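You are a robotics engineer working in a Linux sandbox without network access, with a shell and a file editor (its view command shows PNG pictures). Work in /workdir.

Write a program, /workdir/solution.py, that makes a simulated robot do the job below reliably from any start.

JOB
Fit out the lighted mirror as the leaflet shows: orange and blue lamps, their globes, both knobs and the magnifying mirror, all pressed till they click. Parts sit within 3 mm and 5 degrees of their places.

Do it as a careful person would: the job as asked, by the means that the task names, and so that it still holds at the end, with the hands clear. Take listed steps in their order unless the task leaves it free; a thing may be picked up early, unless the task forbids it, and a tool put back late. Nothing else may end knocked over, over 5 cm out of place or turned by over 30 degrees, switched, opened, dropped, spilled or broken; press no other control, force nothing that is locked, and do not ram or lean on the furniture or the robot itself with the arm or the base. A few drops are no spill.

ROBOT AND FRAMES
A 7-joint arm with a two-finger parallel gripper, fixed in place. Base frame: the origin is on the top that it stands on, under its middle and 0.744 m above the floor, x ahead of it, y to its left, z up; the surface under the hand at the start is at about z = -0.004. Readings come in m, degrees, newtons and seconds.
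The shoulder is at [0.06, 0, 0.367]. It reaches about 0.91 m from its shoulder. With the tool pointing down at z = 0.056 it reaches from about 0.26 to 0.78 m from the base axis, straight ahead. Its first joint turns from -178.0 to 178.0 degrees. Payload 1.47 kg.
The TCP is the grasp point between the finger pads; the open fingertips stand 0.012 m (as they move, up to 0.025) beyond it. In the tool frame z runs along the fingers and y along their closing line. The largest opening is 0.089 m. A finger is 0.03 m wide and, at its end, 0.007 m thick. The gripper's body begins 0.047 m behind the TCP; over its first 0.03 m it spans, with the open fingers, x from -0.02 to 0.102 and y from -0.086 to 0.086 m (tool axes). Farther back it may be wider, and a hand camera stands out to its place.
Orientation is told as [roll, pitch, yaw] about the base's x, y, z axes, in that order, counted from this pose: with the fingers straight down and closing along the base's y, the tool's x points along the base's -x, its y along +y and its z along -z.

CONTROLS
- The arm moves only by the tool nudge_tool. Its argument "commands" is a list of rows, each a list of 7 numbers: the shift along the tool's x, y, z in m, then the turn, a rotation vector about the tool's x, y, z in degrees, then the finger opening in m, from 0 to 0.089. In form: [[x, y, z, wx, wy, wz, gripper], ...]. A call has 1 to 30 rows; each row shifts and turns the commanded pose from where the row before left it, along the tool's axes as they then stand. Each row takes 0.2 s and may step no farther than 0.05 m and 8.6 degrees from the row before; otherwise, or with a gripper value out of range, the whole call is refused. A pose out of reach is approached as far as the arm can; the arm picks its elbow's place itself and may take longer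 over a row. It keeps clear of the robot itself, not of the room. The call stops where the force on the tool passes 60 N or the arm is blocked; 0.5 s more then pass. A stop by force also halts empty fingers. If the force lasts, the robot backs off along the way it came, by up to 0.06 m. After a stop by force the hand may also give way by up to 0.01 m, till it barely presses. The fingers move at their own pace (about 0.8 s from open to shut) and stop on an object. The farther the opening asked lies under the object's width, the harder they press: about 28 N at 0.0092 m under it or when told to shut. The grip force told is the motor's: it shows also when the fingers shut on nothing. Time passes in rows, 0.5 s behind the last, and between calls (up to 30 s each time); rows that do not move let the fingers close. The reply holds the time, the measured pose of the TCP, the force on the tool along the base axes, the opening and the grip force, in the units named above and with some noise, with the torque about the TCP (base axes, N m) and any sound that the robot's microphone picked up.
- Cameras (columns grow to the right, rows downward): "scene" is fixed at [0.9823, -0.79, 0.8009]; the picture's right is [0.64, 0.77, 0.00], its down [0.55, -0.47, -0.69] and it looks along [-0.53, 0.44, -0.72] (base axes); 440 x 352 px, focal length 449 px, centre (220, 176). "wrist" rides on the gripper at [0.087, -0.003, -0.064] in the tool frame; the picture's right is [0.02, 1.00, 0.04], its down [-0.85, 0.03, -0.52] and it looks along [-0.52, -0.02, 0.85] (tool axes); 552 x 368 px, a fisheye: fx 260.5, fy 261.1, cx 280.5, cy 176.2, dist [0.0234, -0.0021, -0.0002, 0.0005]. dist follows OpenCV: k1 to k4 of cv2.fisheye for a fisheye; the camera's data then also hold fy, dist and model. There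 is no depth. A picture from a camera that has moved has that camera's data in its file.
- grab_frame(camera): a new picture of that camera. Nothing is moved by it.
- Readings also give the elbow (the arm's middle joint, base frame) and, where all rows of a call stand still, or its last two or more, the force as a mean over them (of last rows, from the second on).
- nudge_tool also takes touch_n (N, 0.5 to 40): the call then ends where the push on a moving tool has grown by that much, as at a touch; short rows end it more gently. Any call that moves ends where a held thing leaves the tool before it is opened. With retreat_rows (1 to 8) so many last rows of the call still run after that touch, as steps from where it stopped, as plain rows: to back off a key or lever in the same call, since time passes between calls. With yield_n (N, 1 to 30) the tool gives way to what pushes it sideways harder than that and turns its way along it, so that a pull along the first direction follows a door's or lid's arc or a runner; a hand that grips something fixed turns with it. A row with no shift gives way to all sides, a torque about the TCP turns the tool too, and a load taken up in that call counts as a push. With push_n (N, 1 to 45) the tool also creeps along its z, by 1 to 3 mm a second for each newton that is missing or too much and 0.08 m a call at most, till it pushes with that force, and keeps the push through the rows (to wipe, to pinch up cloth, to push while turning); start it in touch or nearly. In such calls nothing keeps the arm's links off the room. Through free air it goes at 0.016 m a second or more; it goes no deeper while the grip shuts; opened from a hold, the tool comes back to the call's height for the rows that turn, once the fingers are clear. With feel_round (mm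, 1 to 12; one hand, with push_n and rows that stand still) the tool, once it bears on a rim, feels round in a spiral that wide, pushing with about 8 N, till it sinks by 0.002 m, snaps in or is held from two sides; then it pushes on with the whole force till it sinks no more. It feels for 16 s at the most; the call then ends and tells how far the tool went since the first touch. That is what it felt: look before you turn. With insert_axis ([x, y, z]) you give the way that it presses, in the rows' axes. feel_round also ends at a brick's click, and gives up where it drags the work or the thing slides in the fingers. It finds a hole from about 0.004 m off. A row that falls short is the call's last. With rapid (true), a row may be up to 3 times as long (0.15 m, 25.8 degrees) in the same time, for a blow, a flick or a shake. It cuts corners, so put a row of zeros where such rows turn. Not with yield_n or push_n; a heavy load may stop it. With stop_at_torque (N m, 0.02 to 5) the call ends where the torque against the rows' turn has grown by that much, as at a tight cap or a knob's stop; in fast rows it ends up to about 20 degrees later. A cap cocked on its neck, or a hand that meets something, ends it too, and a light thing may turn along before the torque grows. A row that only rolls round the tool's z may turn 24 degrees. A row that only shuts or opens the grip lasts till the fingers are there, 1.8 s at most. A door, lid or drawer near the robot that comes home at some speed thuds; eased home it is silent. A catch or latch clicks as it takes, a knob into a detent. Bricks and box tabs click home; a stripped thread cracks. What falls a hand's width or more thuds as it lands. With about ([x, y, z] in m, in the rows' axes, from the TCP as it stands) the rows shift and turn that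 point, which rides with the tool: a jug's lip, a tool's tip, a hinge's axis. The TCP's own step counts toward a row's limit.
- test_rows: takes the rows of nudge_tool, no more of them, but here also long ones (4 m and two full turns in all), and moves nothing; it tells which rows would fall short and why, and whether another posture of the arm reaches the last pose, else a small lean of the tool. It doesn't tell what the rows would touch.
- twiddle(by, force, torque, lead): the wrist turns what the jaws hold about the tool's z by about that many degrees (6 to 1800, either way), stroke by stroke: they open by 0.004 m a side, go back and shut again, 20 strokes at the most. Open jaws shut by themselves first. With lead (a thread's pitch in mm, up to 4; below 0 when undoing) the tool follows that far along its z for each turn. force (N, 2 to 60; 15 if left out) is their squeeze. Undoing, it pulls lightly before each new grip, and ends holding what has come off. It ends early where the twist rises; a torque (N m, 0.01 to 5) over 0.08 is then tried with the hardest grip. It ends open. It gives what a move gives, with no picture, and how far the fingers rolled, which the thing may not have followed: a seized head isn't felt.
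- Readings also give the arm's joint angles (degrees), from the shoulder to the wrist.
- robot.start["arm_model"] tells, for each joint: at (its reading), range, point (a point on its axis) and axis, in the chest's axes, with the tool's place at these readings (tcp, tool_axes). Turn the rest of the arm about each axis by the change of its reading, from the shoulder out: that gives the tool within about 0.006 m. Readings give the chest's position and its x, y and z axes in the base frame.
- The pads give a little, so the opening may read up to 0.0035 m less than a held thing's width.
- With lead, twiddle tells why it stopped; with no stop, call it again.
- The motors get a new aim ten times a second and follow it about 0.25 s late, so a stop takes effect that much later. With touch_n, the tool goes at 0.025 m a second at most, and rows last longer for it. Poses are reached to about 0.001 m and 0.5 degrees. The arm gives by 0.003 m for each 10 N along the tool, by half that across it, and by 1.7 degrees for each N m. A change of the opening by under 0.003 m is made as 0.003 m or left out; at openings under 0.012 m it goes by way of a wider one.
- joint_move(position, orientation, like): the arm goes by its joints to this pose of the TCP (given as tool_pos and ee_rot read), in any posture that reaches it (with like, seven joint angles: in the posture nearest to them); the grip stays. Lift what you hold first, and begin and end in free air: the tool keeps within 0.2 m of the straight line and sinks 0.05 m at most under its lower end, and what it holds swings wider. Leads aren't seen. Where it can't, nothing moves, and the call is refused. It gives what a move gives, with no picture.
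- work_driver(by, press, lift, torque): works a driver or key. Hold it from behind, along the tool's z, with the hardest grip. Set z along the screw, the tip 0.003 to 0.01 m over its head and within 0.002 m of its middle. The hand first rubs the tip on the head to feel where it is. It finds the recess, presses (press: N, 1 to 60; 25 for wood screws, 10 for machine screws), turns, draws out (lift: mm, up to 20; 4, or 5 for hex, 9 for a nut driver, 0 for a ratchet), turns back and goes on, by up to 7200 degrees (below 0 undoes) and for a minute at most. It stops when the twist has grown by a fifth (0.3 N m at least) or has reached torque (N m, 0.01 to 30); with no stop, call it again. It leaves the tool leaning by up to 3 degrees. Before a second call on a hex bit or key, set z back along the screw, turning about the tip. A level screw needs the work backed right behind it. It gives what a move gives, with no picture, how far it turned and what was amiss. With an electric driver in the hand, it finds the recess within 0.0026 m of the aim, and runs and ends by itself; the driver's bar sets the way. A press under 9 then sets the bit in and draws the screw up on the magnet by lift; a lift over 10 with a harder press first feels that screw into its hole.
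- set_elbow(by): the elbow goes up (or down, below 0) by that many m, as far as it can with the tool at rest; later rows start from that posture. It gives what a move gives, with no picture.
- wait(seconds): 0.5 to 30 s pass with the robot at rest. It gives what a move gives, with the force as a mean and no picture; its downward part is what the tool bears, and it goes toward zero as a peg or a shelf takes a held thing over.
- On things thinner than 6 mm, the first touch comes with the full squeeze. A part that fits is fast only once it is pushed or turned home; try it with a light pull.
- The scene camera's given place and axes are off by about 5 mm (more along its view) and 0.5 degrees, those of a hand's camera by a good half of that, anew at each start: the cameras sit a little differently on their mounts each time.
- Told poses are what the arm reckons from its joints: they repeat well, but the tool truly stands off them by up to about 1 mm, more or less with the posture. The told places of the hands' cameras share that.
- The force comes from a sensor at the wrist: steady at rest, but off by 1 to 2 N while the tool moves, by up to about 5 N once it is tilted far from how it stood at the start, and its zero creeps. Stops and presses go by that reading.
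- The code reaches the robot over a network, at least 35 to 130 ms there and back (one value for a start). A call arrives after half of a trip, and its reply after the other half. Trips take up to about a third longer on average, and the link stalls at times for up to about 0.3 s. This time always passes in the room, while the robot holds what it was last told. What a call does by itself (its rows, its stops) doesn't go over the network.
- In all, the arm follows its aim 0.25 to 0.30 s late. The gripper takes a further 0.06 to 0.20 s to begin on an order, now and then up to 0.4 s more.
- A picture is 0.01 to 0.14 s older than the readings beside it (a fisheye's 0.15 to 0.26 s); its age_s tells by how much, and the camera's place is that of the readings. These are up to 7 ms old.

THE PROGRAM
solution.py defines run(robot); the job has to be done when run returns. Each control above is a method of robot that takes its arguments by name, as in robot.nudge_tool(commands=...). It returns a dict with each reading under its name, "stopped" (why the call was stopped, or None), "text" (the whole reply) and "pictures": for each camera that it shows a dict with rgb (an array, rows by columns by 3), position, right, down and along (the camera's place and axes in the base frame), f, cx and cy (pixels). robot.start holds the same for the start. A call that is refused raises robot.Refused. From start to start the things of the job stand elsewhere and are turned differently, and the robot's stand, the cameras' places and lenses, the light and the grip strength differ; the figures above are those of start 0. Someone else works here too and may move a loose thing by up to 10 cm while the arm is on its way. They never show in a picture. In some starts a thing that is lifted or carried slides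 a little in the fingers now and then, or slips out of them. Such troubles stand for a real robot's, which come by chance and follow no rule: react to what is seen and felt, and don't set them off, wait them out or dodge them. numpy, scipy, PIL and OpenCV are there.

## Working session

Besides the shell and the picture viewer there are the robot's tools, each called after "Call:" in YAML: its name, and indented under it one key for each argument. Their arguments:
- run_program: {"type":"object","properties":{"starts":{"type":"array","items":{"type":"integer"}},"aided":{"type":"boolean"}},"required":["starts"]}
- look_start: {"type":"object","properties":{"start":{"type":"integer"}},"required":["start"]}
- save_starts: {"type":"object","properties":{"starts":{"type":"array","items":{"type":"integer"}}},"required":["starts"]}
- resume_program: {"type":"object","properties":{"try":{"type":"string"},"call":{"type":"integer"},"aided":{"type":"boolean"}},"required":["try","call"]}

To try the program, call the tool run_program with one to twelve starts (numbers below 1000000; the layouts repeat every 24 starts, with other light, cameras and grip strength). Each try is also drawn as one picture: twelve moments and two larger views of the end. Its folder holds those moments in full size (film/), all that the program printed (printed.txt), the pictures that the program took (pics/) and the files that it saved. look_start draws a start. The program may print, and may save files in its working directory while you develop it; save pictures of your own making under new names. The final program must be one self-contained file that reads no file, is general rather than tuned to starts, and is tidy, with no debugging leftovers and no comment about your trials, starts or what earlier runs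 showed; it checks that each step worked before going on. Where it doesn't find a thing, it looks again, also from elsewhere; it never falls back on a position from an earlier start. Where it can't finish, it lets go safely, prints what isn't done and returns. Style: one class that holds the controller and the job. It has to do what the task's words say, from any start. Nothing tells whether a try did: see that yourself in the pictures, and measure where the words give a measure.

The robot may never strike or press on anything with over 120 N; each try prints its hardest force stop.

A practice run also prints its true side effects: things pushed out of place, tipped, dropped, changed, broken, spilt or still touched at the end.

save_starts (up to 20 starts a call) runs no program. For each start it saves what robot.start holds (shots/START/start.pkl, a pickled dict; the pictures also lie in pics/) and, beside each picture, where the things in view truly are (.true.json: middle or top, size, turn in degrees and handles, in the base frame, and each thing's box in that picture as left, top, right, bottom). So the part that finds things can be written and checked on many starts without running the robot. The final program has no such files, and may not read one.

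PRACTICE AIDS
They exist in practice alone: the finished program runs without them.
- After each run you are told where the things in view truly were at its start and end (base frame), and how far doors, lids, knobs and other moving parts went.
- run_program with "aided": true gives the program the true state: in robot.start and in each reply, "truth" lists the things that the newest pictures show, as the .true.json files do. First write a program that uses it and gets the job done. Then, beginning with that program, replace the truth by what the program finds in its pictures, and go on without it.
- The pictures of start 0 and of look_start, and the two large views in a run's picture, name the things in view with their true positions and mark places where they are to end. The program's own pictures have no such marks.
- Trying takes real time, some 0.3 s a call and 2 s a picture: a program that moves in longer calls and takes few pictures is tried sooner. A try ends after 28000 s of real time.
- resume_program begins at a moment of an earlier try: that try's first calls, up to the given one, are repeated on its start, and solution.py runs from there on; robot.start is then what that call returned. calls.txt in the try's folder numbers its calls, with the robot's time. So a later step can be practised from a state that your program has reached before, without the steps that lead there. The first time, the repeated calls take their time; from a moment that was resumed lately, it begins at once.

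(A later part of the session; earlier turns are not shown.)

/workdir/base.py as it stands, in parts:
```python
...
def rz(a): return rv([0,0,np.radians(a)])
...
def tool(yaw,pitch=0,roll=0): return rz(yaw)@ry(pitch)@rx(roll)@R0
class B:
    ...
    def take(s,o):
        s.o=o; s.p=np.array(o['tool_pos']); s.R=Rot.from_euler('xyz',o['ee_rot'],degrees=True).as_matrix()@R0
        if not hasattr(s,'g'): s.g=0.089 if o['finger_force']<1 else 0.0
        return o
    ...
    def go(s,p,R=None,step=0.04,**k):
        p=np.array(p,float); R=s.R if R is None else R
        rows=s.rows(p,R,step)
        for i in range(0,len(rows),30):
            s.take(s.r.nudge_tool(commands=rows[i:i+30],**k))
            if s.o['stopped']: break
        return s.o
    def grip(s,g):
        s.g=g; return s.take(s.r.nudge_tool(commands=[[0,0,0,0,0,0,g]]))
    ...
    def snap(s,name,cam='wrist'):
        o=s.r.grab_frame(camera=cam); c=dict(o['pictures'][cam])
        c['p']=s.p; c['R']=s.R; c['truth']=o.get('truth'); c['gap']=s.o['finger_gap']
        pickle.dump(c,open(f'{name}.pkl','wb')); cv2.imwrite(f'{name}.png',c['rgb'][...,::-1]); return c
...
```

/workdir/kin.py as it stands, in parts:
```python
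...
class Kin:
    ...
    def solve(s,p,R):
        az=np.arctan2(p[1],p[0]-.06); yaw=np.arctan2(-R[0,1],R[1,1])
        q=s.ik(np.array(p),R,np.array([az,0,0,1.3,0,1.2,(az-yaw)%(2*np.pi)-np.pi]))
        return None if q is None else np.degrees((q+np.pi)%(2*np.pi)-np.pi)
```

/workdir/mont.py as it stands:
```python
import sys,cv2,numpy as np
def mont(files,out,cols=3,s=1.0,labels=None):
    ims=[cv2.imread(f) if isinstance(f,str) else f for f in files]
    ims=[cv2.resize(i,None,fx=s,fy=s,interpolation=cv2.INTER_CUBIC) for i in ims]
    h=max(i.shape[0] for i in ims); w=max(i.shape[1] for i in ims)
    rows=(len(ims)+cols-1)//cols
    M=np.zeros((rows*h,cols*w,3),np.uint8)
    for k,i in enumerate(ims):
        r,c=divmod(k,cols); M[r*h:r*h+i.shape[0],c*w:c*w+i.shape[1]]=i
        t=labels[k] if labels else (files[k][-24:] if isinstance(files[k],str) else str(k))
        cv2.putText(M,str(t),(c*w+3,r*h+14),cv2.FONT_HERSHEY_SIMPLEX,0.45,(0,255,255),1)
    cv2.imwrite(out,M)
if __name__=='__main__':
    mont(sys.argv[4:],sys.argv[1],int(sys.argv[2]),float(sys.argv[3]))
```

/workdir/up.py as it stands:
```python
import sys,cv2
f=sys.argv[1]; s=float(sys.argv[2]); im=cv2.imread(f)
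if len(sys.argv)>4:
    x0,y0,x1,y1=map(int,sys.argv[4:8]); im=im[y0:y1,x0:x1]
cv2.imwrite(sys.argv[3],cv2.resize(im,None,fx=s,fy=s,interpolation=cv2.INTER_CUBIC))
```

Call:
run_program:
  starts: [0]
  aided: true

```text
start 0: the program ran to its end; ended at 25 s after 17 calls; force stops 0; side effects: none; picture: runs/005_start0/film.png
truly, at the start (base frame, m): mirror frame middle [0.489, -0.277, 0.022], turned 97.0 degrees; warm lamp middle [0.4, 0.088, 0.003], turned 161.0 degrees; lamp globe middle [0.641, -0.569, 0.025], turned -23.0 degrees; cool lamp middle [0.348, 0.087, 0.003], turned 11.0 degrees; lamp globe middle [0.642, -0.51, 0.025], turned -94.0 degrees; warm lamp middle [0.469, -0.111, 0.011], turned 85.0 degrees; lamp globe middle [0.354, -0.654, 0.014], turned 177.0 degrees; cool lamp middle [0.389, 0.06, 0.003], turned 104.0 degrees; lamp globe middle [0.398, -0.478, 0.025], turned 18.0 degrees; cool lamp middle [0.516, -0.094, 0.011], turned 179.0 degrees; lamp globe middle [0.228, -0.569, 0.017], turned 171.0 degrees; warm lamp middle [0.584, 0.034, 0.011], turned 84.0 degrees; lamp globe middle [0.483, -0.486, 0.025], turned -150.0 degrees; cool lamp middle [0.457, 0.1, 0.003], turned 141.0 degrees; lamp globe middle [0.327, -0.226, 0.025], turned 118.0 degrees; warm lamp middle [0.419, 0.011, 0.011], turned 148.0 degrees
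truly, at the end (base frame, m): mirror frame middle [0.489, -0.277, 0.022], turned 97.0 degrees; warm lamp middle [0.4, 0.088, 0.003], turned 161.0 degrees; lamp globe middle [0.641, -0.569, 0.025], turned -23.0 degrees; cool lamp middle [0.348, 0.087, 0.003], turned 11.0 degrees; lamp globe middle [0.642, -0.51, 0.025], turned -94.0 degrees; warm lamp middle [0.469, -0.111, 0.011], turned 85.0 degrees; lamp globe middle [0.354, -0.654, 0.014], turned 177.0 degrees; cool lamp middle [0.389, 0.06, 0.003], turned 104.0 degrees; lamp globe middle [0.398, -0.478, 0.025], turned 18.0 degrees; cool lamp middle [0.516, -0.094, 0.011], turned 179.0 degrees; lamp globe middle [0.228, -0.569, 0.017], turned 171.0 degrees; warm lamp middle [0.584, 0.034, 0.011], turned 84.0 degrees; cool lamp middle [0.457, 0.1, 0.003], turned 141.0 degrees; warm lamp middle [0.419, 0.011, 0.011], turned 148.0 degrees; dimmer knob middle [0.472, 0.045, 0.012], turned 174.0 degrees; tone knob middle [0.512, 0.1, 0.004], turned -160.0 degrees
jm 2.5 [0.4501, -0.1009, 0.3293] [0.1, 0.2, 99.9] [-14.4, -12.7, 0.0, 129.9, -0.3, 62.8, 65.9] None
jm 5.2 [0.359, -0.3303, 0.2502] [0.0, -20.1, 175.1] [-38.1, 12.7, -4.1, 113.1, -11.8, 70.9, -31.9] None
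 6.9 [0.2705, -0.3997, 0.1989] [-0.1, -20.1, 175.1] [-48.8, 16.0, -6.9, 118.4, -15.7, 59.7, -41.2] None
 8.6 [0.2503, -0.2588, 0.1999] [0.3, -20.0, 175.1] [-42.3, -4.8, -3.4, 144.1, -16.0, 57.0, -30.1] None
 10.1 [0.3008, -0.2003, 0.1108] [0.1, -20.2, 175.1] [-36.0, 10.0, 1.4, 145.4, -14.9, 43.3, -17.2] None
 12.3 [0.319, -0.4206, 0.1098] [0.0, -20.2, 175.1] [-49.1, 33.2, -4.0, 108.7, -15.8, 53.1, -36.6] None
 14.3 [0.5002, -0.4196, 0.1109] [0.0, 0.2, 149.7] [-43.5, 42.4, -0.1, 93.1, 0.2, 44.2, -13.5] None
 17.9 [0.3981, 0.0997, 0.0799] [0.0, 0.1, 150.0] [8.4, 13.3, 6.7, 152.7, -6.5, 14.0, 51.2] None
 19.4 [0.2998, -0.0008, 0.08] [-0.2, 0.1, 150.1] [-4.7, 0.1, 4.7, 174.3, 1.2, 5.5, 28.8] None
 22.5 [0.5012, -0.4199, 0.1092] [-0.1, -0.1, 150.0] [-40.1, 43.0, -4.2, 92.5, 4.1, 44.8, -16.2] None
 24.4 [0.6415, -0.569, 0.1011] [0.1, 29.9, 138.0] [-42.4, 73.6, -4.3, 49.6, 9.3, 27.2, -7.6] None
```

```bash
cd /workdir; python3 mont.py v/a.png 2 1.6 runs/005_start0/a{7,8,9,10,11,12}.png; python3 -c "
import pickle
for i in range(7,13):
    print(i,[t for t in pickle.load(open(f'runs/005_start0/a{i}.pkl','rb'))['truth'] if 'lamp' not in t['name']])
"
```

```text
7 [{'name': 'mirror frame', 'centre': [0.489, -0.277, 0.022], 'size': [0.273, 0.244, 0.037], 'yaw': 97.0, 'tilt': 0, 'foot_top_z': [0.004, 0.041]}]
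8 [{'name': 'mirror frame', 'centre': [0.489, -0.277, 0.022], 'size': [0.273, 0.244, 0.037], 'yaw': 97.0, 'tilt': 0, 'foot_top_z': [0.004, 0.041]}]
9 [{'name': 'mirror frame', 'centre': [0.489, -0.277, 0.022], 'size': [0.273, 0.244, 0.037], 'yaw': 97.0, 'tilt': 0, 'foot_top_z': [0.004, 0.041]}]
10 [{'name': 'mirror frame', 'centre': [0.489, -0.277, 0.022], 'size': [0.273, 0.244, 0.037], 'yaw': 97.0, 'tilt': 0, 'foot_top_z': [0.004, 0.041]}]
11 [{'name': 'mirror frame', 'centre': [0.489, -0.277, 0.022], 'size': [0.273, 0.244, 0.037], 'yaw': 97.0, 'tilt': 0, 'foot_top_z': [0.004, 0.041]}]
12 [{'name': 'mirror frame', 'centre': [0.489, -0.277, 0.022], 'size': [0.273, 0.244, 0.037], 'yaw': 97.0, 'tilt': 0, 'foot_top_z': [0.004, 0.041]}]
```

View /workdir/v/a.png

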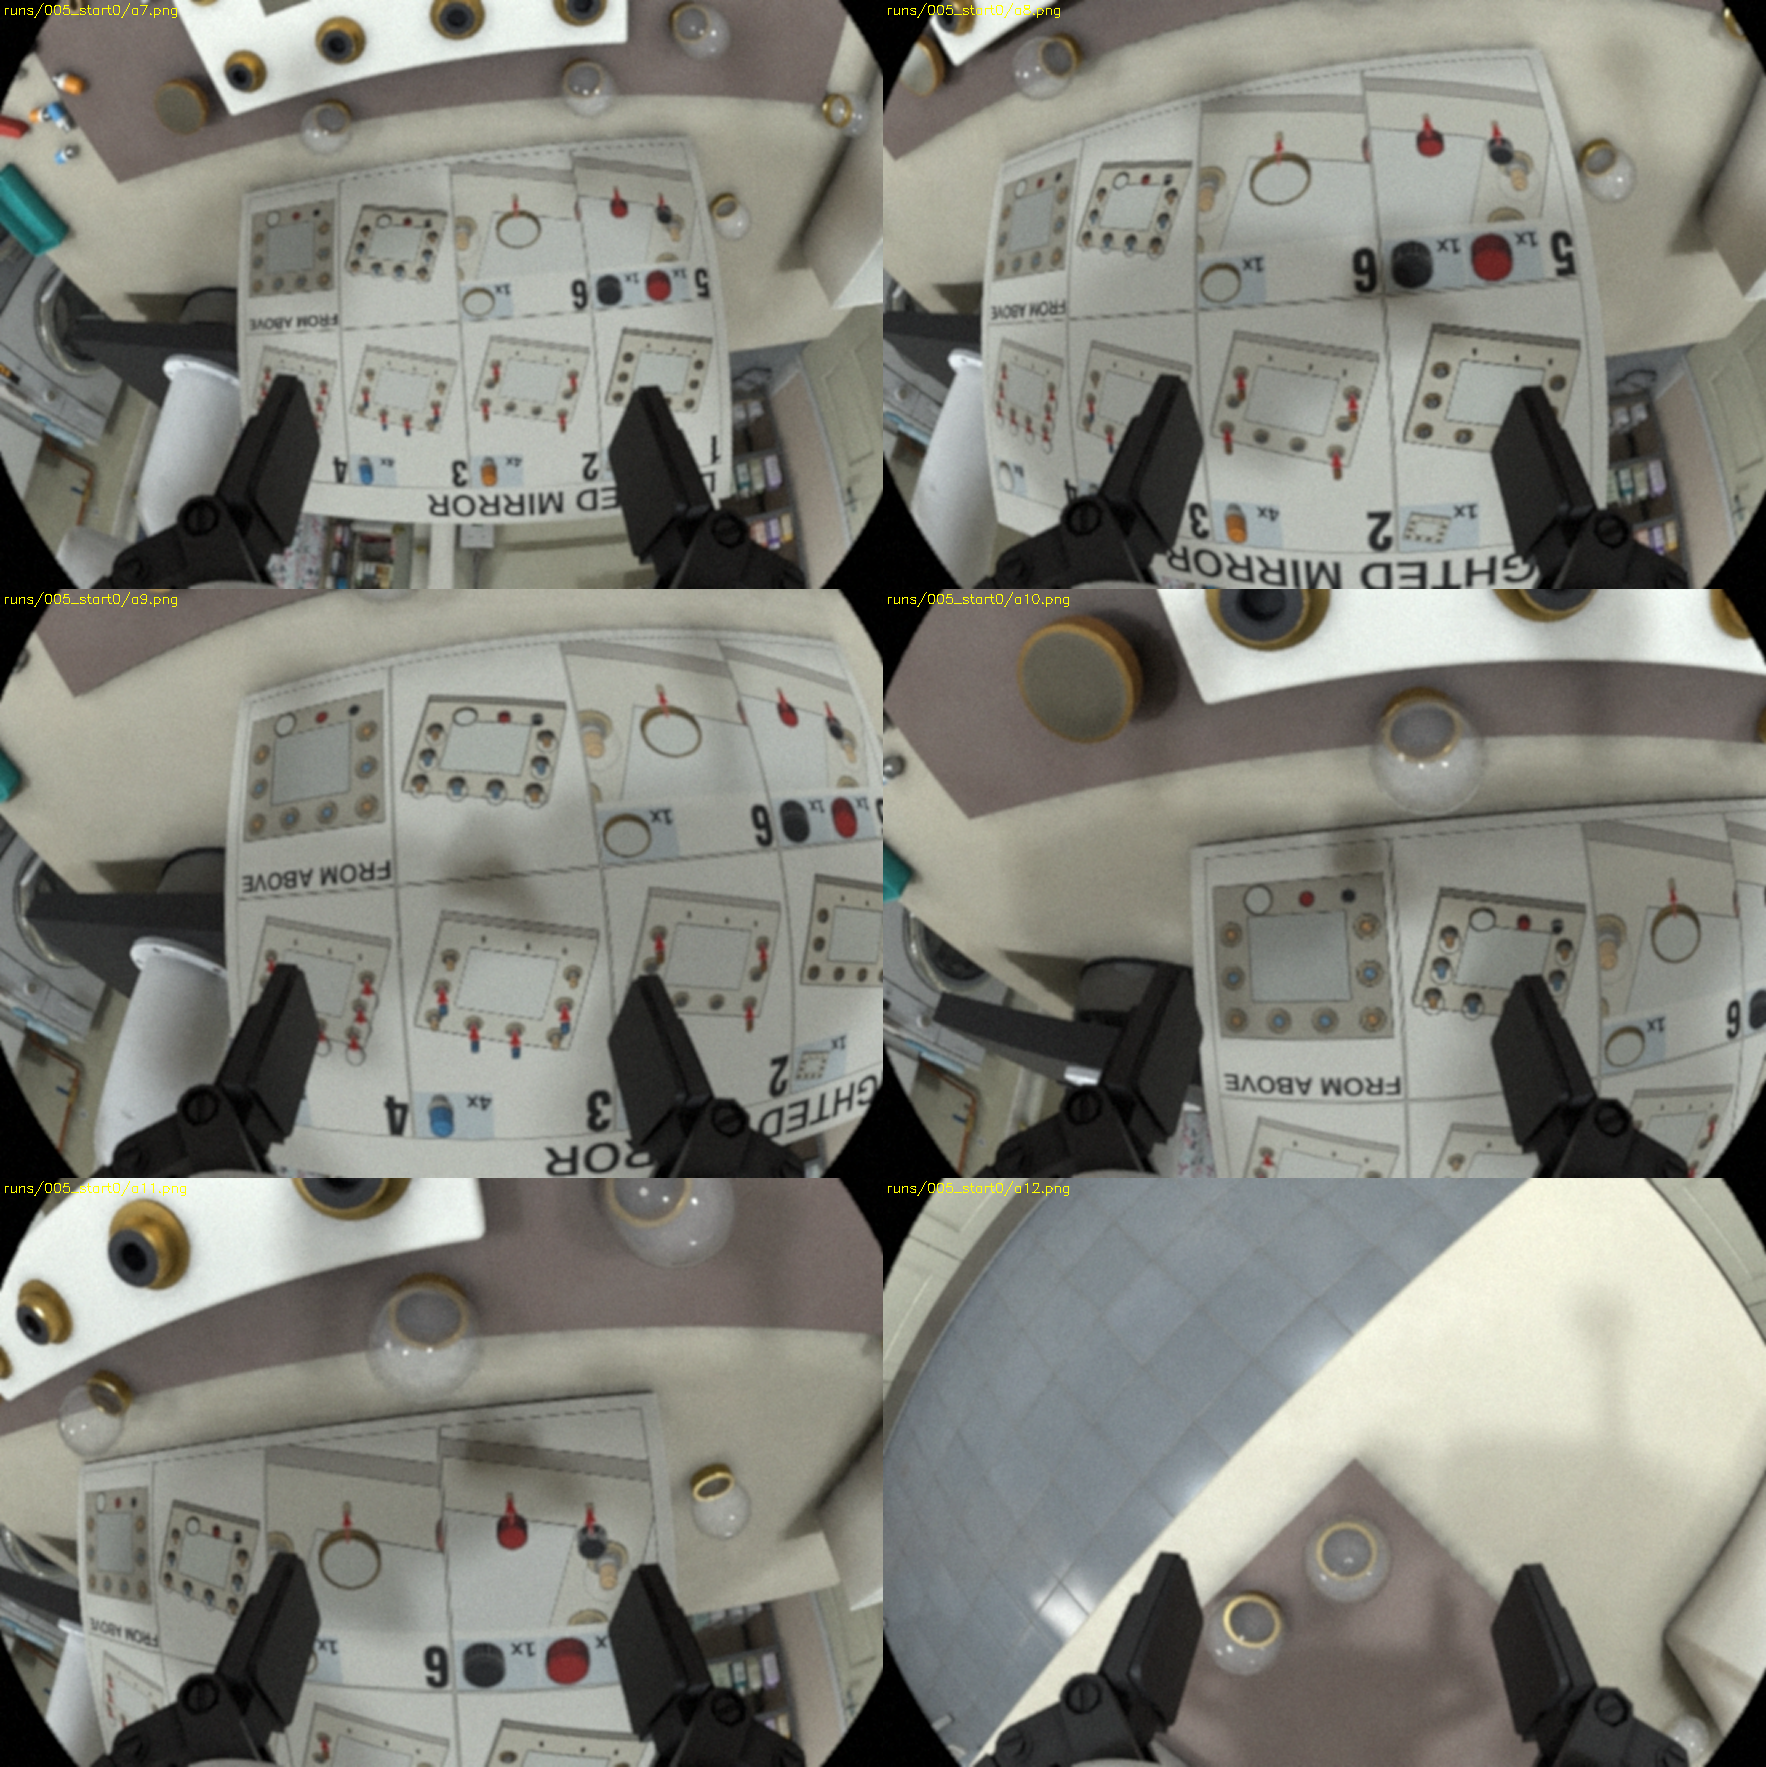

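Call:
save_starts:
  starts: [24,25,26,48]

```text
shots/24: start.pkl, pics/000_scene.true.json, pics/000_wrist.true.json
shots/25: start.pkl, pics/000_scene.true.json, pics/000_wrist.true.json
shots/26: start.pkl, pics/000_scene.true.json, pics/000_wrist.true.json
shots/48: start.pkl, pics/000_scene.true.json, pics/000_wrist.true.json
```

```bash
cd /workdir; python3 mont.py v/a.png 4 0.8 shots/{1,2,3,4,5,6,8,12,13,14,15,16,19,20,24,48}/pics/000_wrist.png; python3 -c "
import json,pickle,numpy as np
from scipy.spatial.transform import Rotation as Rot
for s in (0,24,48,1,25,2,26):
    T=json.load(open(f'shots/{s}/pics/000_scene.true.json'))['things']; st=pickle.load(open(f'shots/{s}/start.pkl','rb'))
    print(s,T[0]['centre'],T[0]['size'],T[1]['centre'],T[2]['centre'],st['tool_pos'],st['pictures']['scene']['position'])
for s in (0,24,48,1,25,2,26,3,4,5,6,7,8):
    st=pickle.load(open(f'shots/{s}/start.pkl','rb')); c=st['pictures']['wrist']; R=Rot.from_euler('xyz',st['ee_rot'],degrees=True).as_matrix()@np.diag([-1,1,-1])
    print(s,(R.T@(c['position']-st['tool_pos'])).round(4),(R.T@c['along']).round(3),(R.T@c['right']).round(3),c['f'],c['fy'],c['cx'],c['cy'],c['dist'],c['rgb'].shape,st['pictures']['scene']['f'])
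"
```

```text
0 [0.489, -0.277, 0.022] [0.273, 0.244, 0.037] [0.4, 0.088, 0.003] [0.641, -0.569, 0.025] [0.4563, -0.0777, 0.327] [ 0.9823 -0.79    0.8009]
24 [0.489, -0.277, 0.022] [0.273, 0.244, 0.037] [0.403, 0.087, 0.003] [0.641, -0.569, 0.025] [0.4372, -0.1228, 0.3367] [ 0.7549 -0.3875  1.0758]
48 [0.489, -0.278, 0.022] [0.273, 0.244, 0.037] [0.388, 0.084, 0.003] [0.64, -0.569, 0.025] [0.42, -0.1215, 0.3236] [ 0.9155 -0.7171  0.8963]
1 [0.509, -0.262, 0.024] [0.278, 0.248, 0.038] [0.456, 0.036, 0.012] [0.645, -0.584, 0.027] [0.1626, -0.3292, 0.3587] [0.9027 0.4726 1.1557]
25 [0.509, -0.262, 0.024] [0.278, 0.248, 0.038] [0.456, 0.036, 0.012] [0.645, -0.584, 0.027] [0.3984, -0.239, 0.2731] [ 0.8149 -0.1397  1.1052]
2 [0.466, -0.336, 0.019] [0.276, 0.246, 0.037] [0.369, 0.074, -0.001] [0.539, -0.677, 0.021] [0.4618, -0.0265, 0.288] [ 0.8792 -0.2782  1.0335]
26 [0.466, -0.336, 0.019] [0.276, 0.246, 0.037] [0.359, 0.064, -0.001] [0.539, -0.677, 0.021] [0.1572, -0.4212, 0.3066] [ 0.659  -0.4474  1.0593]
0 [ 0.0875 -0.0034 -0.0632] [-0.522 -0.022  0.853] [0.016 0.999 0.036] 260.5 261.1 280.5 176.2 [ 0.0234 -0.0021 -0.0002  0.0005] (368, 552, 3) 448.7
24 [ 0.096   0.0015 -0.0682] [-0.517  0.026  0.855] [ 0.01   1.    -0.024] 287.8 288.5 273.2 176.0 [-0.0092  0.006  -0.0025  0.0014] (368, 552, 3) 373.1
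48 [ 0.0903  0.0001 -0.0624] [-0.455 -0.054  0.889] [-0.007  0.998  0.058] 258.1 258.7 283.2 177.8 [ 0.0401 -0.0027 -0.002   0.0011] (368, 552, 3) 406.5
1 [ 0.0939  0.0015 -0.0669] [-0.549 -0.044  0.835] [0.032 0.997 0.074] 269.0 269.6 292.6 191.7 [ 0.0391  0.0051 -0.0025  0.0013] (368, 552, 3) 483.6
25 [ 0.0941  0.0014 -0.0684] [-0.576 -0.04   0.817] [-0.038  0.999  0.022] 269.2 269.8 277.6 184.2 [0.0247 0.0163 0.0006 0.0009] (368, 552, 3) 462.4
2 [ 0.0953 -0.0045 -0.068 ] [-0.524 -0.016  0.851] [-0.092  0.995 -0.038] 276.1 276.8 283.9 183.2 [ 0.011  -0.0077 -0.0014 -0.0001] (368, 552, 3) 483.6
26 [ 0.0875 -0.0011 -0.0653] [-0.572  0.055  0.819] [ 0.019  0.998 -0.053] 268.0 268.6 269.8 179.0 [ 0.0277 -0.0038 -0.0014  0.0001] (368, 552, 3) 384.2
3 [ 0.0899 -0.0043 -0.0675] [-0.46  -0.028  0.888] [0.072 0.995 0.068] 281.3 282.0 292.6 178.5 [0.0452 0.0094 0.0002 0.0006] (368, 552, 3) 405.3
4 [ 0.088  -0.0018 -0.0686] [-0.541 -0.015  0.841] [-0.041  0.999 -0.009] 280.0 280.7 267.5 177.4 [ 0.0385 -0.0002 -0.0016  0.0009] (368, 552, 3) 436.6
5 [ 0.0927  0.0027 -0.0657] [-0.478  0.067  0.876] [ 0.028  0.998 -0.061] 284.0 284.7 273.5 178.7 [-0.0139 -0.0037 -0.0023  0.0015] (368, 552, 3) 304.6
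6 [ 0.0925 -0.001  -0.0659] [-0.531 -0.055  0.846] [-0.105  0.994 -0.001] 290.9 291.6 266.7 187.4 [ 0.0138 -0.0051 -0.0057  0.0009] (368, 552, 3) 426.0
7 [ 0.087   0.0024 -0.0635] [-0.584  0.013  0.812] [-0.001  1.    -0.017] 276.6 277.3 270.7 195.0 [ 0.0406 -0.0059 -0.0018  0.001 ] (368, 552, 3) 359.4
8 [ 0.0923  0.0042 -0.0688] [-0.48  -0.037  0.876] [0.006 0.999 0.046] 292.6 293.4 269.1 178.5 [-0.0205 -0.0159 -0.0047  0.0009] (368, 552, 3) 378.1
```

View /workdir/v/a.png

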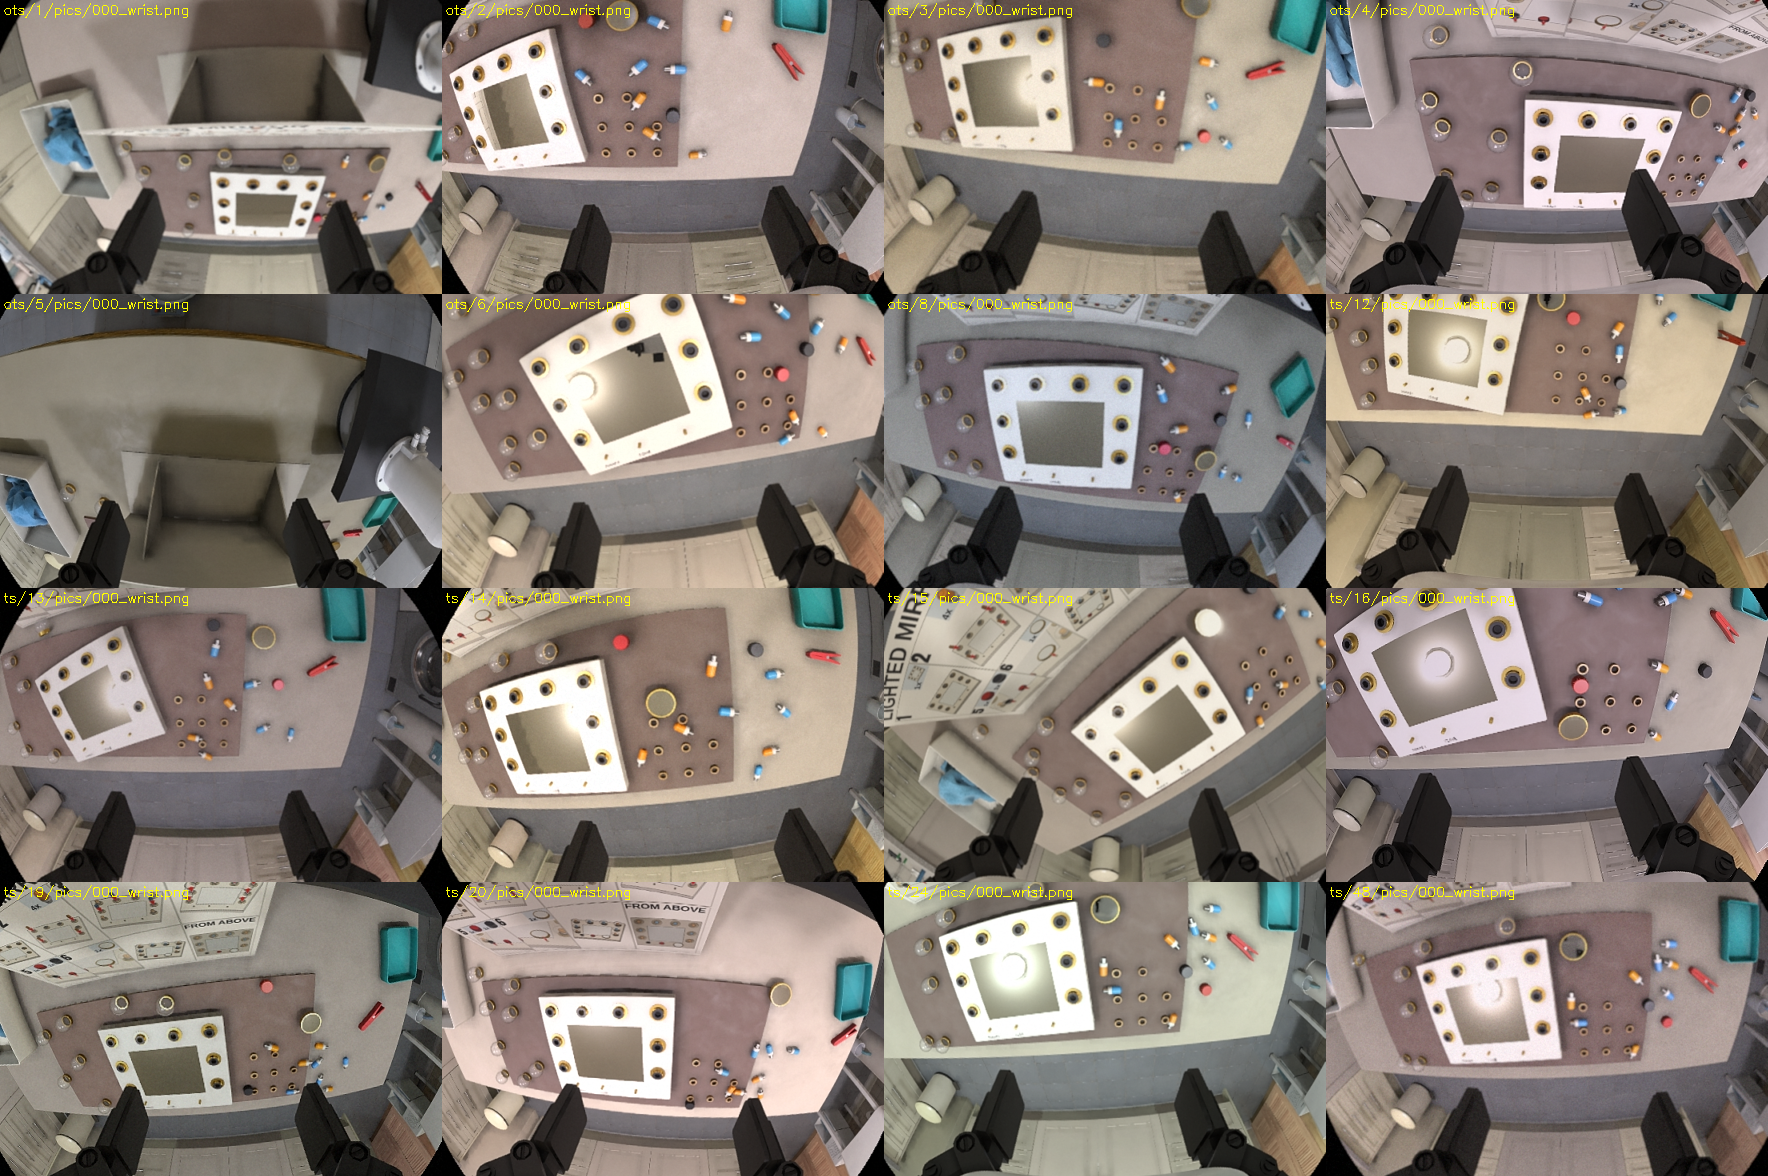

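```bash
cd /workdir; cat kin.py base.py > solution.py; cat >> solution.py <<'E'
def run(robot):
    b=B(robot); k=Kin(robot.start)
    def L(t=''): print(t,b.o['tool_pos'],b.o['ee_rot'],b.o['ft_force'],b.o['finger_gap'],b.o['stopped'])
    def jm(p,R): b.jm(p,R,k.solve(p,R))
    c=robot.start['pictures']['scene']
    jm([.45,-.1,.4],tool(150))
    z=c['down']; x=-c['along']; R=np.array([x,np.cross(z,x),z]).T; R=Rot.from_matrix(R).as_matrix()
    p=c['position']+c['along']*.42+z*.09
    jm(p,R); b.snap('g0','scene'); b.grip(.045); b.snap('g1','scene'); b.snap('w1'); b.grip(.022); b.snap('g2','scene'); b.snap('w2');b.grip(0); b.snap('w3')
    b.grip(.015); b.go(p,R@rz(90)); b.snap('g3','scene')
    b.go(c['position']+c['along']*.25+z*.03,b.R); b.snap('g4','scene')
    b.go(c['position']+c['along']*.25+z*.03,R); b.snap('g5','scene')
    jm([.5,.1,.3],tool(200)); jm([.52,.19,.1],tool(200))
    def touch(tag):
        b.go([.52,.19,.0],touch_n=3,step=.002); 
        if tag=='first': print(b.o['text'])
        b.take(robot.wait(seconds=.5)); L(tag); b.go([.52,.19,.035])
    b.go([.52,.19,.035])
    touch('first')
    for g in (0,.03,.045,.06,.089,.015):
        b.grip(g); touch(g)
    for pt in (-25,-12,12,25,35,45,55,65):
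        b.go([.52,.19,.035],tool(200,pt)); touch(pt)
    b.go([.52,.19,.1],tool(200))
E
```

```text
(no output)
```

Call:
run_program:
  starts: [2]
  aided: true

```text
start 2: the program ran to its end; ended at 116 s after 81 calls; force stops 0; side effects: none; picture: runs/007_start2/film.png
truly, at the start (base frame, m): mirror frame middle [0.466, -0.336, 0.019], turned 91.0 degrees; warm lamp middle [0.369, 0.074, -0.001], turned 81.0 degrees; lamp globe middle [0.539, -0.677, 0.021], turned -106.0 degrees; cool lamp middle [0.433, -0.073, 0.007], turned -152.0 degrees; lamp globe middle [0.539, -0.513, 0.021], turned 144.0 degrees; warm lamp middle [0.61, 0.016, -0.001], turned -3.0 degrees; lamp globe middle [0.302, -0.554, 0.021], turned 158.0 degrees; cool lamp middle [0.442, -0.015, 0.007], turned 167.0 degrees; lamp globe middle [0.479, -0.549, 0.021], turned -114.0 degrees; cool lamp middle [0.366, -0.034, 0.007], turned 153.0 degrees; lamp globe middle [0.371, -0.645, 0.021], turned -80.0 degrees; warm lamp middle [0.553, -0.066, 0.007], turned 142.0 degrees; lamp globe middle [0.288, -0.477, 0.021], turned -98.0 degrees; cool lamp middle [0.435, -0.164, 0.007], turned 133.0 degrees; lamp globe middle [0.282, -0.389, 0.021], turned -48.0 degrees; warm lamp middle [0.489, -0.08, 0.007], turned -138.0 degrees
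truly, at the end (base frame, m): mirror frame middle [0.466, -0.336, 0.019], turned 91.0 degrees; warm lamp middle [0.369, 0.074, -0.001], turned 81.0 degrees; lamp globe middle [0.539, -0.677, 0.021], turned -106.0 degrees; cool lamp middle [0.433, -0.073, 0.007], turned -152.0 degrees; lamp globe middle [0.539, -0.513, 0.021], turned 144.0 degrees; warm lamp middle [0.61, 0.016, -0.001], turned -3.0 degrees; lamp globe middle [0.302, -0.554, 0.021], turned 158.0 degrees; cool lamp middle [0.442, -0.015, 0.007], turned 167.0 degrees; lamp globe middle [0.479, -0.549, 0.021], turned -114.0 degrees; cool lamp middle [0.366, -0.034, 0.007], turned 153.0 degrees; lamp globe middle [0.371, -0.645, 0.021], turned -80.0 degrees; warm lamp middle [0.553, -0.066, 0.007], turned 142.0 degrees; lamp globe middle [0.288, -0.477, 0.021], turned -98.0 degrees; cool lamp middle [0.435, -0.164, 0.007], turned 133.0 degrees; lamp globe middle [0.282, -0.389, 0.021], turned -48.0 degrees; warm lamp middle [0.489, -0.08, 0.007], turned -138.0 degrees
clock: 26.2
tool_pos: [0.5201, 0.1902, 0.0171]
ee_rot: [0.0, 0.0, -159.9]
ft_force: [0.1, -0.2, 0.1]
torque: [0.03, 0.01, 0.0]
finger_gap: 0.0149
finger_force: 0.1
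joint angles: [22.3, 40.1, 0.1, 119.3, -0.1, 20.6, 2.5]
elbow: [0.272, 0.0871, 0.5571]
joints allow a turn about the tool's z of: [210.0, -220.0]
chest position: [-0.0001, -0.0001, 0.3671]
chest axes: [[1.0, 0.0, 0.0], [0.0, 1.0, 0.0], [0.0, 0.0, 1.0]]
stopped in row 12: the force on the tool changed by as much as was asked; the commanded pose now lies on the row's line, as far along as the tool got
first [0.52, 0.1902, 0.017] [0.0, 0.0, -159.9] [0.3, -0.2, 0.2] 0.0149 None
0 [0.5196, 0.1897, 0.0163] [0.0, 0.0, -159.9] [0.1, -0.1, 0.3] 0.0 None
0.03 [0.5206, 0.1903, 0.0167] [0.0, 0.0, -159.9] [0.1, -0.2, 0.0] 0.03 None
0.045 [0.5201, 0.1901, 0.0156] [0.0, 0.0, -159.9] [0.4, -0.2, 0.3] 0.0449 None
0.06 [0.52, 0.1901, 0.0128] [0.0, 0.0, -159.9] [0.5, -0.4, 0.3] 0.0601 None
0.089 [0.5202, 0.1899, 0.0042] [0.0, 0.0, -159.9] [0.2, -0.5, 0.2] 0.0888 None
0.015 [0.5205, 0.1901, 0.017] [0.0, 0.0, -159.9] [0.5, -0.3, 0.2] 0.0152 None
-25 [0.5211, 0.1904, 0.021] [0.1, -24.7, -159.9] [0.2, 0.0, 0.8] 0.0152 None
-12 [0.5201, 0.1906, 0.0198] [-0.2, -12.2, -160.1] [0.1, -0.2, 0.7] 0.0152 None
12 [0.5206, 0.1905, 0.0197] [0.2, 11.9, -160.1] [0.4, -0.5, 0.0] 0.0152 None
25 [0.5203, 0.1896, 0.0211] [-0.1, 25.0, -160.1] [0.6, -0.8, -0.2] 0.0152 None
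35 [0.5201, 0.1902, 0.0212] [0.1, 34.6, -159.9] [0.4, -1.1, -0.1] 0.0152 None
45 [0.5202, 0.1904, 0.0205] [0.1, 45.1, -159.9] [0.9, -1.2, -0.5] 0.0152 None
55 [0.5201, 0.1906, 0.0184] [-0.2, 55.3, -160.1] [1.1, -1.2, -0.9] 0.0152 None
65 [0.5199, 0.1909, 0.0227] [-0.3, 64.9, -160.2] [1.5, -1.7, -0.5] 0.0152 None
```

```bash
cd /workdir; cat > gv.py <<'E'
import pickle,numpy as np,cv2
from mont import mont
out=[]
for n,ax,rng in (('g0',1,(.11,-.2,.04)),('g1',1,(.11,-.2,.04)),('g3',0,(.13,-.2,.04)),('g2',1,(.11,-.2,.04)),('g5',1,(.06,-.09,.03)),('g4',0,(.06,-.09,.03))):
    c=pickle.load(open(f'runs/007_start2/{n}.pkl','rb'))
    res=(rng[2]-rng[1])/600
    a=np.arange(-rng[0],rng[0],res); z=np.arange(rng[1],rng[2],res); A,Z=np.meshgrid(a,z)
    P=c['p']+A[...,None]*c['R'][:,ax]+Z[...,None]*c['R'][:,2]-c['position']
    d=P@c['along']; u=c['cx']+c['f']*(P@c['right'])/d; v=c['cy']+c['f']*(P@c['down'])/d
    im=cv2.remap(c['rgb'][...,::-1].copy(),u.astype('f4')-.5,v.astype('f4')-.5,cv2.INTER_CUBIC)
    im=(255*(im/255)**.7).astype('u1'); ov=im.copy()
    st=20 if rng[0]>.1 else 10
    for t in range(-200,200,st):
        x=int((t/1000+rng[0])/res); y=int((t/1000-rng[1])/res)
        cv2.line(ov,(x,0),(x,999),(0,255,0),1); cv2.line(ov,(0,y),(999,y),(0,255,0),1)
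    im=cv2.addWeighted(im,.75,ov,.25,0)
    for t in range(-200,200,st):
        x=int((t/1000+rng[0])/res); y=int((t/1000-rng[1])/res)
        cv2.putText(im,str(t),(x-10,595),0,.35,(0,0,255)); cv2.putText(im,str(t),(0,y+3),0,.35,(0,0,255))
    out.append(im)
mont(out,'v/a.png',3,.9)
E
python3 gv.py
```

```text
(no output)
```

View /workdir/v/a.png

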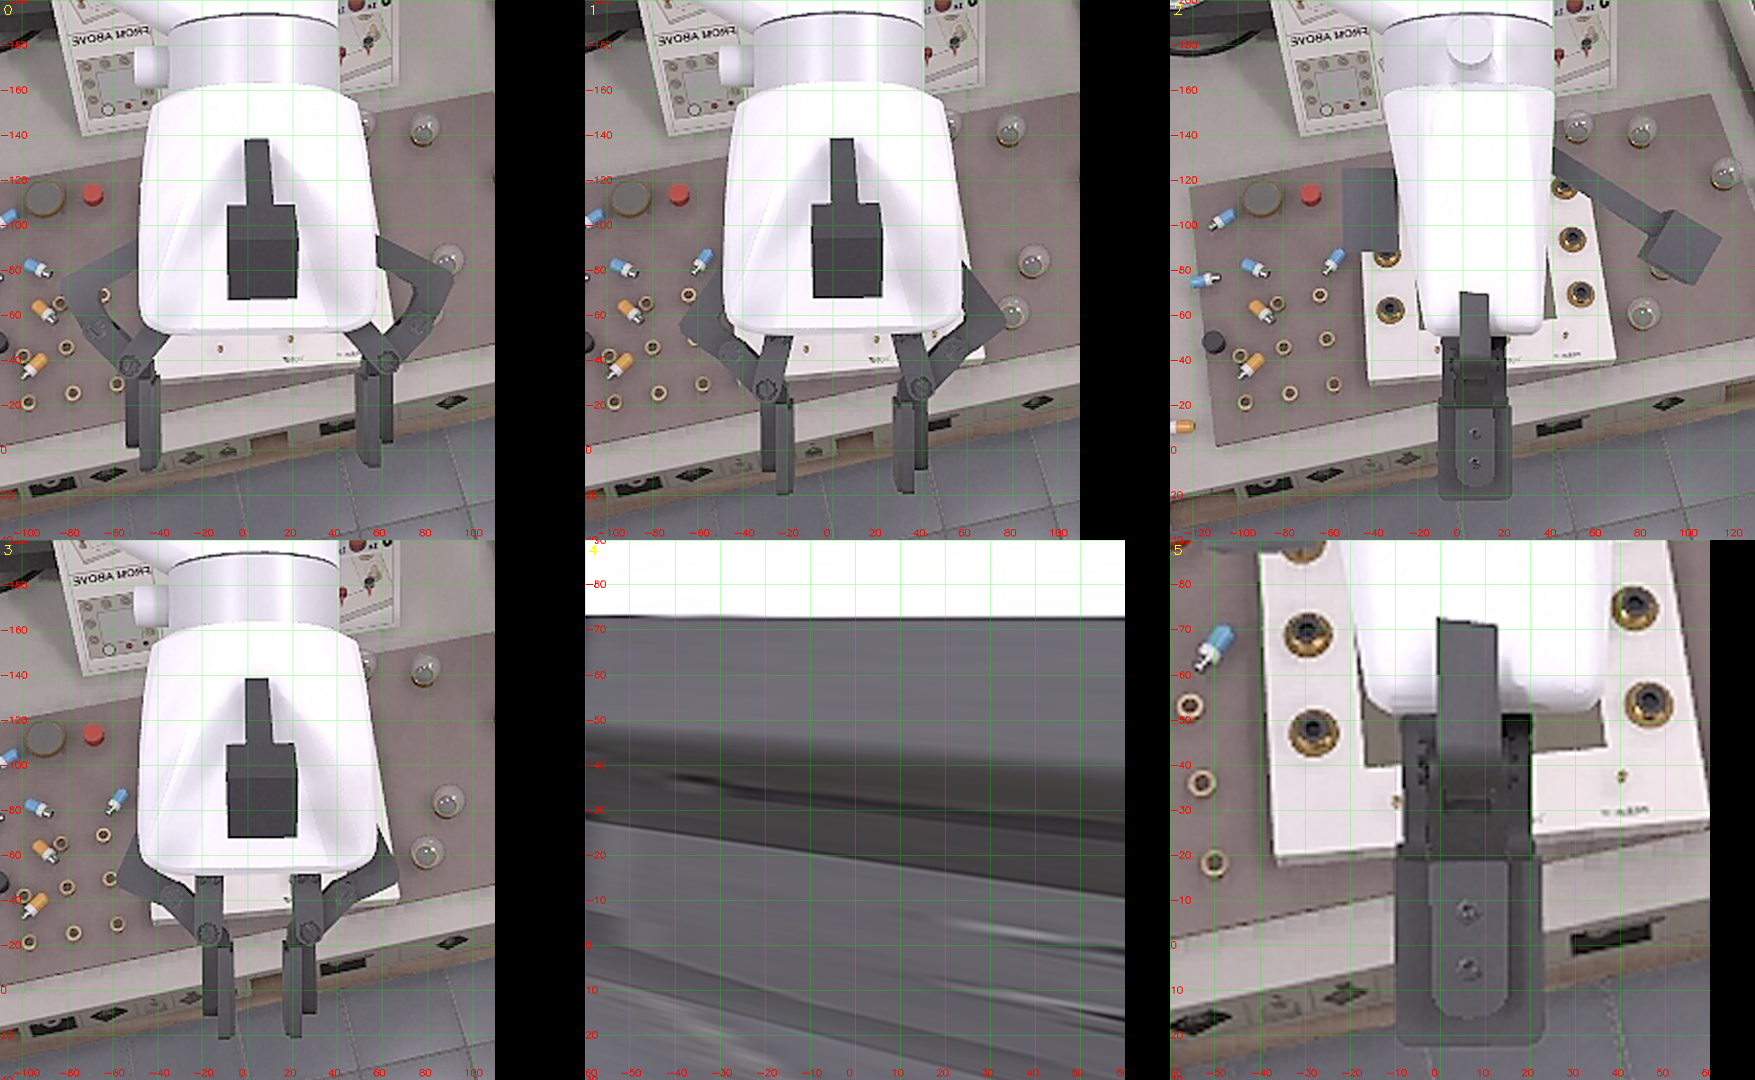

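```bash
cd /workdir
cat kin.py base.py > solution.py; cat >> solution.py <<'E'
def run(robot):
    b=B(robot); k=Kin(robot.start); t0=time.time()
    def jm(p,R):
        q=k.solve(p,R)
        if q is None or abs(q[6])>170 or q[3]<25: return False
        b.jm(p,R,q); return True
    def snap(n): b.take(robot.wait(seconds=.5)); b.snap(n)
    fr=robot.start['truth'][0]; C=np.array(fr['centre']); F=rz(fr['yaw']); C[2]=0
    pickle.dump(robot.start,open('start.pkl','wb'))
    b.go([b.p[0],b.p[1],.42])
    cam=np.array([.09,0,-.066])
    R=tool(155,20); jm(np.array([.48,-.2,.56])-R@cam,R); snap('o')
    for i,u in enumerate((.33,0,-.33)):
        R=tool(fr['yaw']+90,15)
        for sh in (1,.95,.9,.85,.8):
            p=(C+F@[u,0,0])*sh+[0,0,.48]-R@cam
            if k.solve(p+F@[0,-.01,0],R) is not None and jm(p,R): break
        snap(f's{i}0'); b.go(p+F@[0,.045,0]); snap(f's{i}1'); b.go(p+F@[.045,0,0]); snap(f's{i}2')
    def look(name,T,d,dyaw,pitch):
        for extra in (0,8,16,24,32):
            R=tool(np.degrees(np.arctan2(T[1],T[0]-.06))+180+dyaw,pitch+extra)
            if jm(T-R@(cam+d*np.array([-.34,0,.94])),R): return snap(name)
        print('no',name)
    for i,(dy,pt) in enumerate(((0,20),(110,5),(-110,35),(0,-10))): look(f'c{i}',C+[0,0,.03],.27,dy,pt)
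    for i,(u,v) in enumerate(((-.27,-.08),(-.28,.12),(.27,.1),(.27,-.07))): look(f'p{i}',C+F@[u,v,0],.3,30 if i==1 else 0,20)
    b.snap('scene','scene')
    print(time.time()-t0)
E
```

```text
(no output)
```

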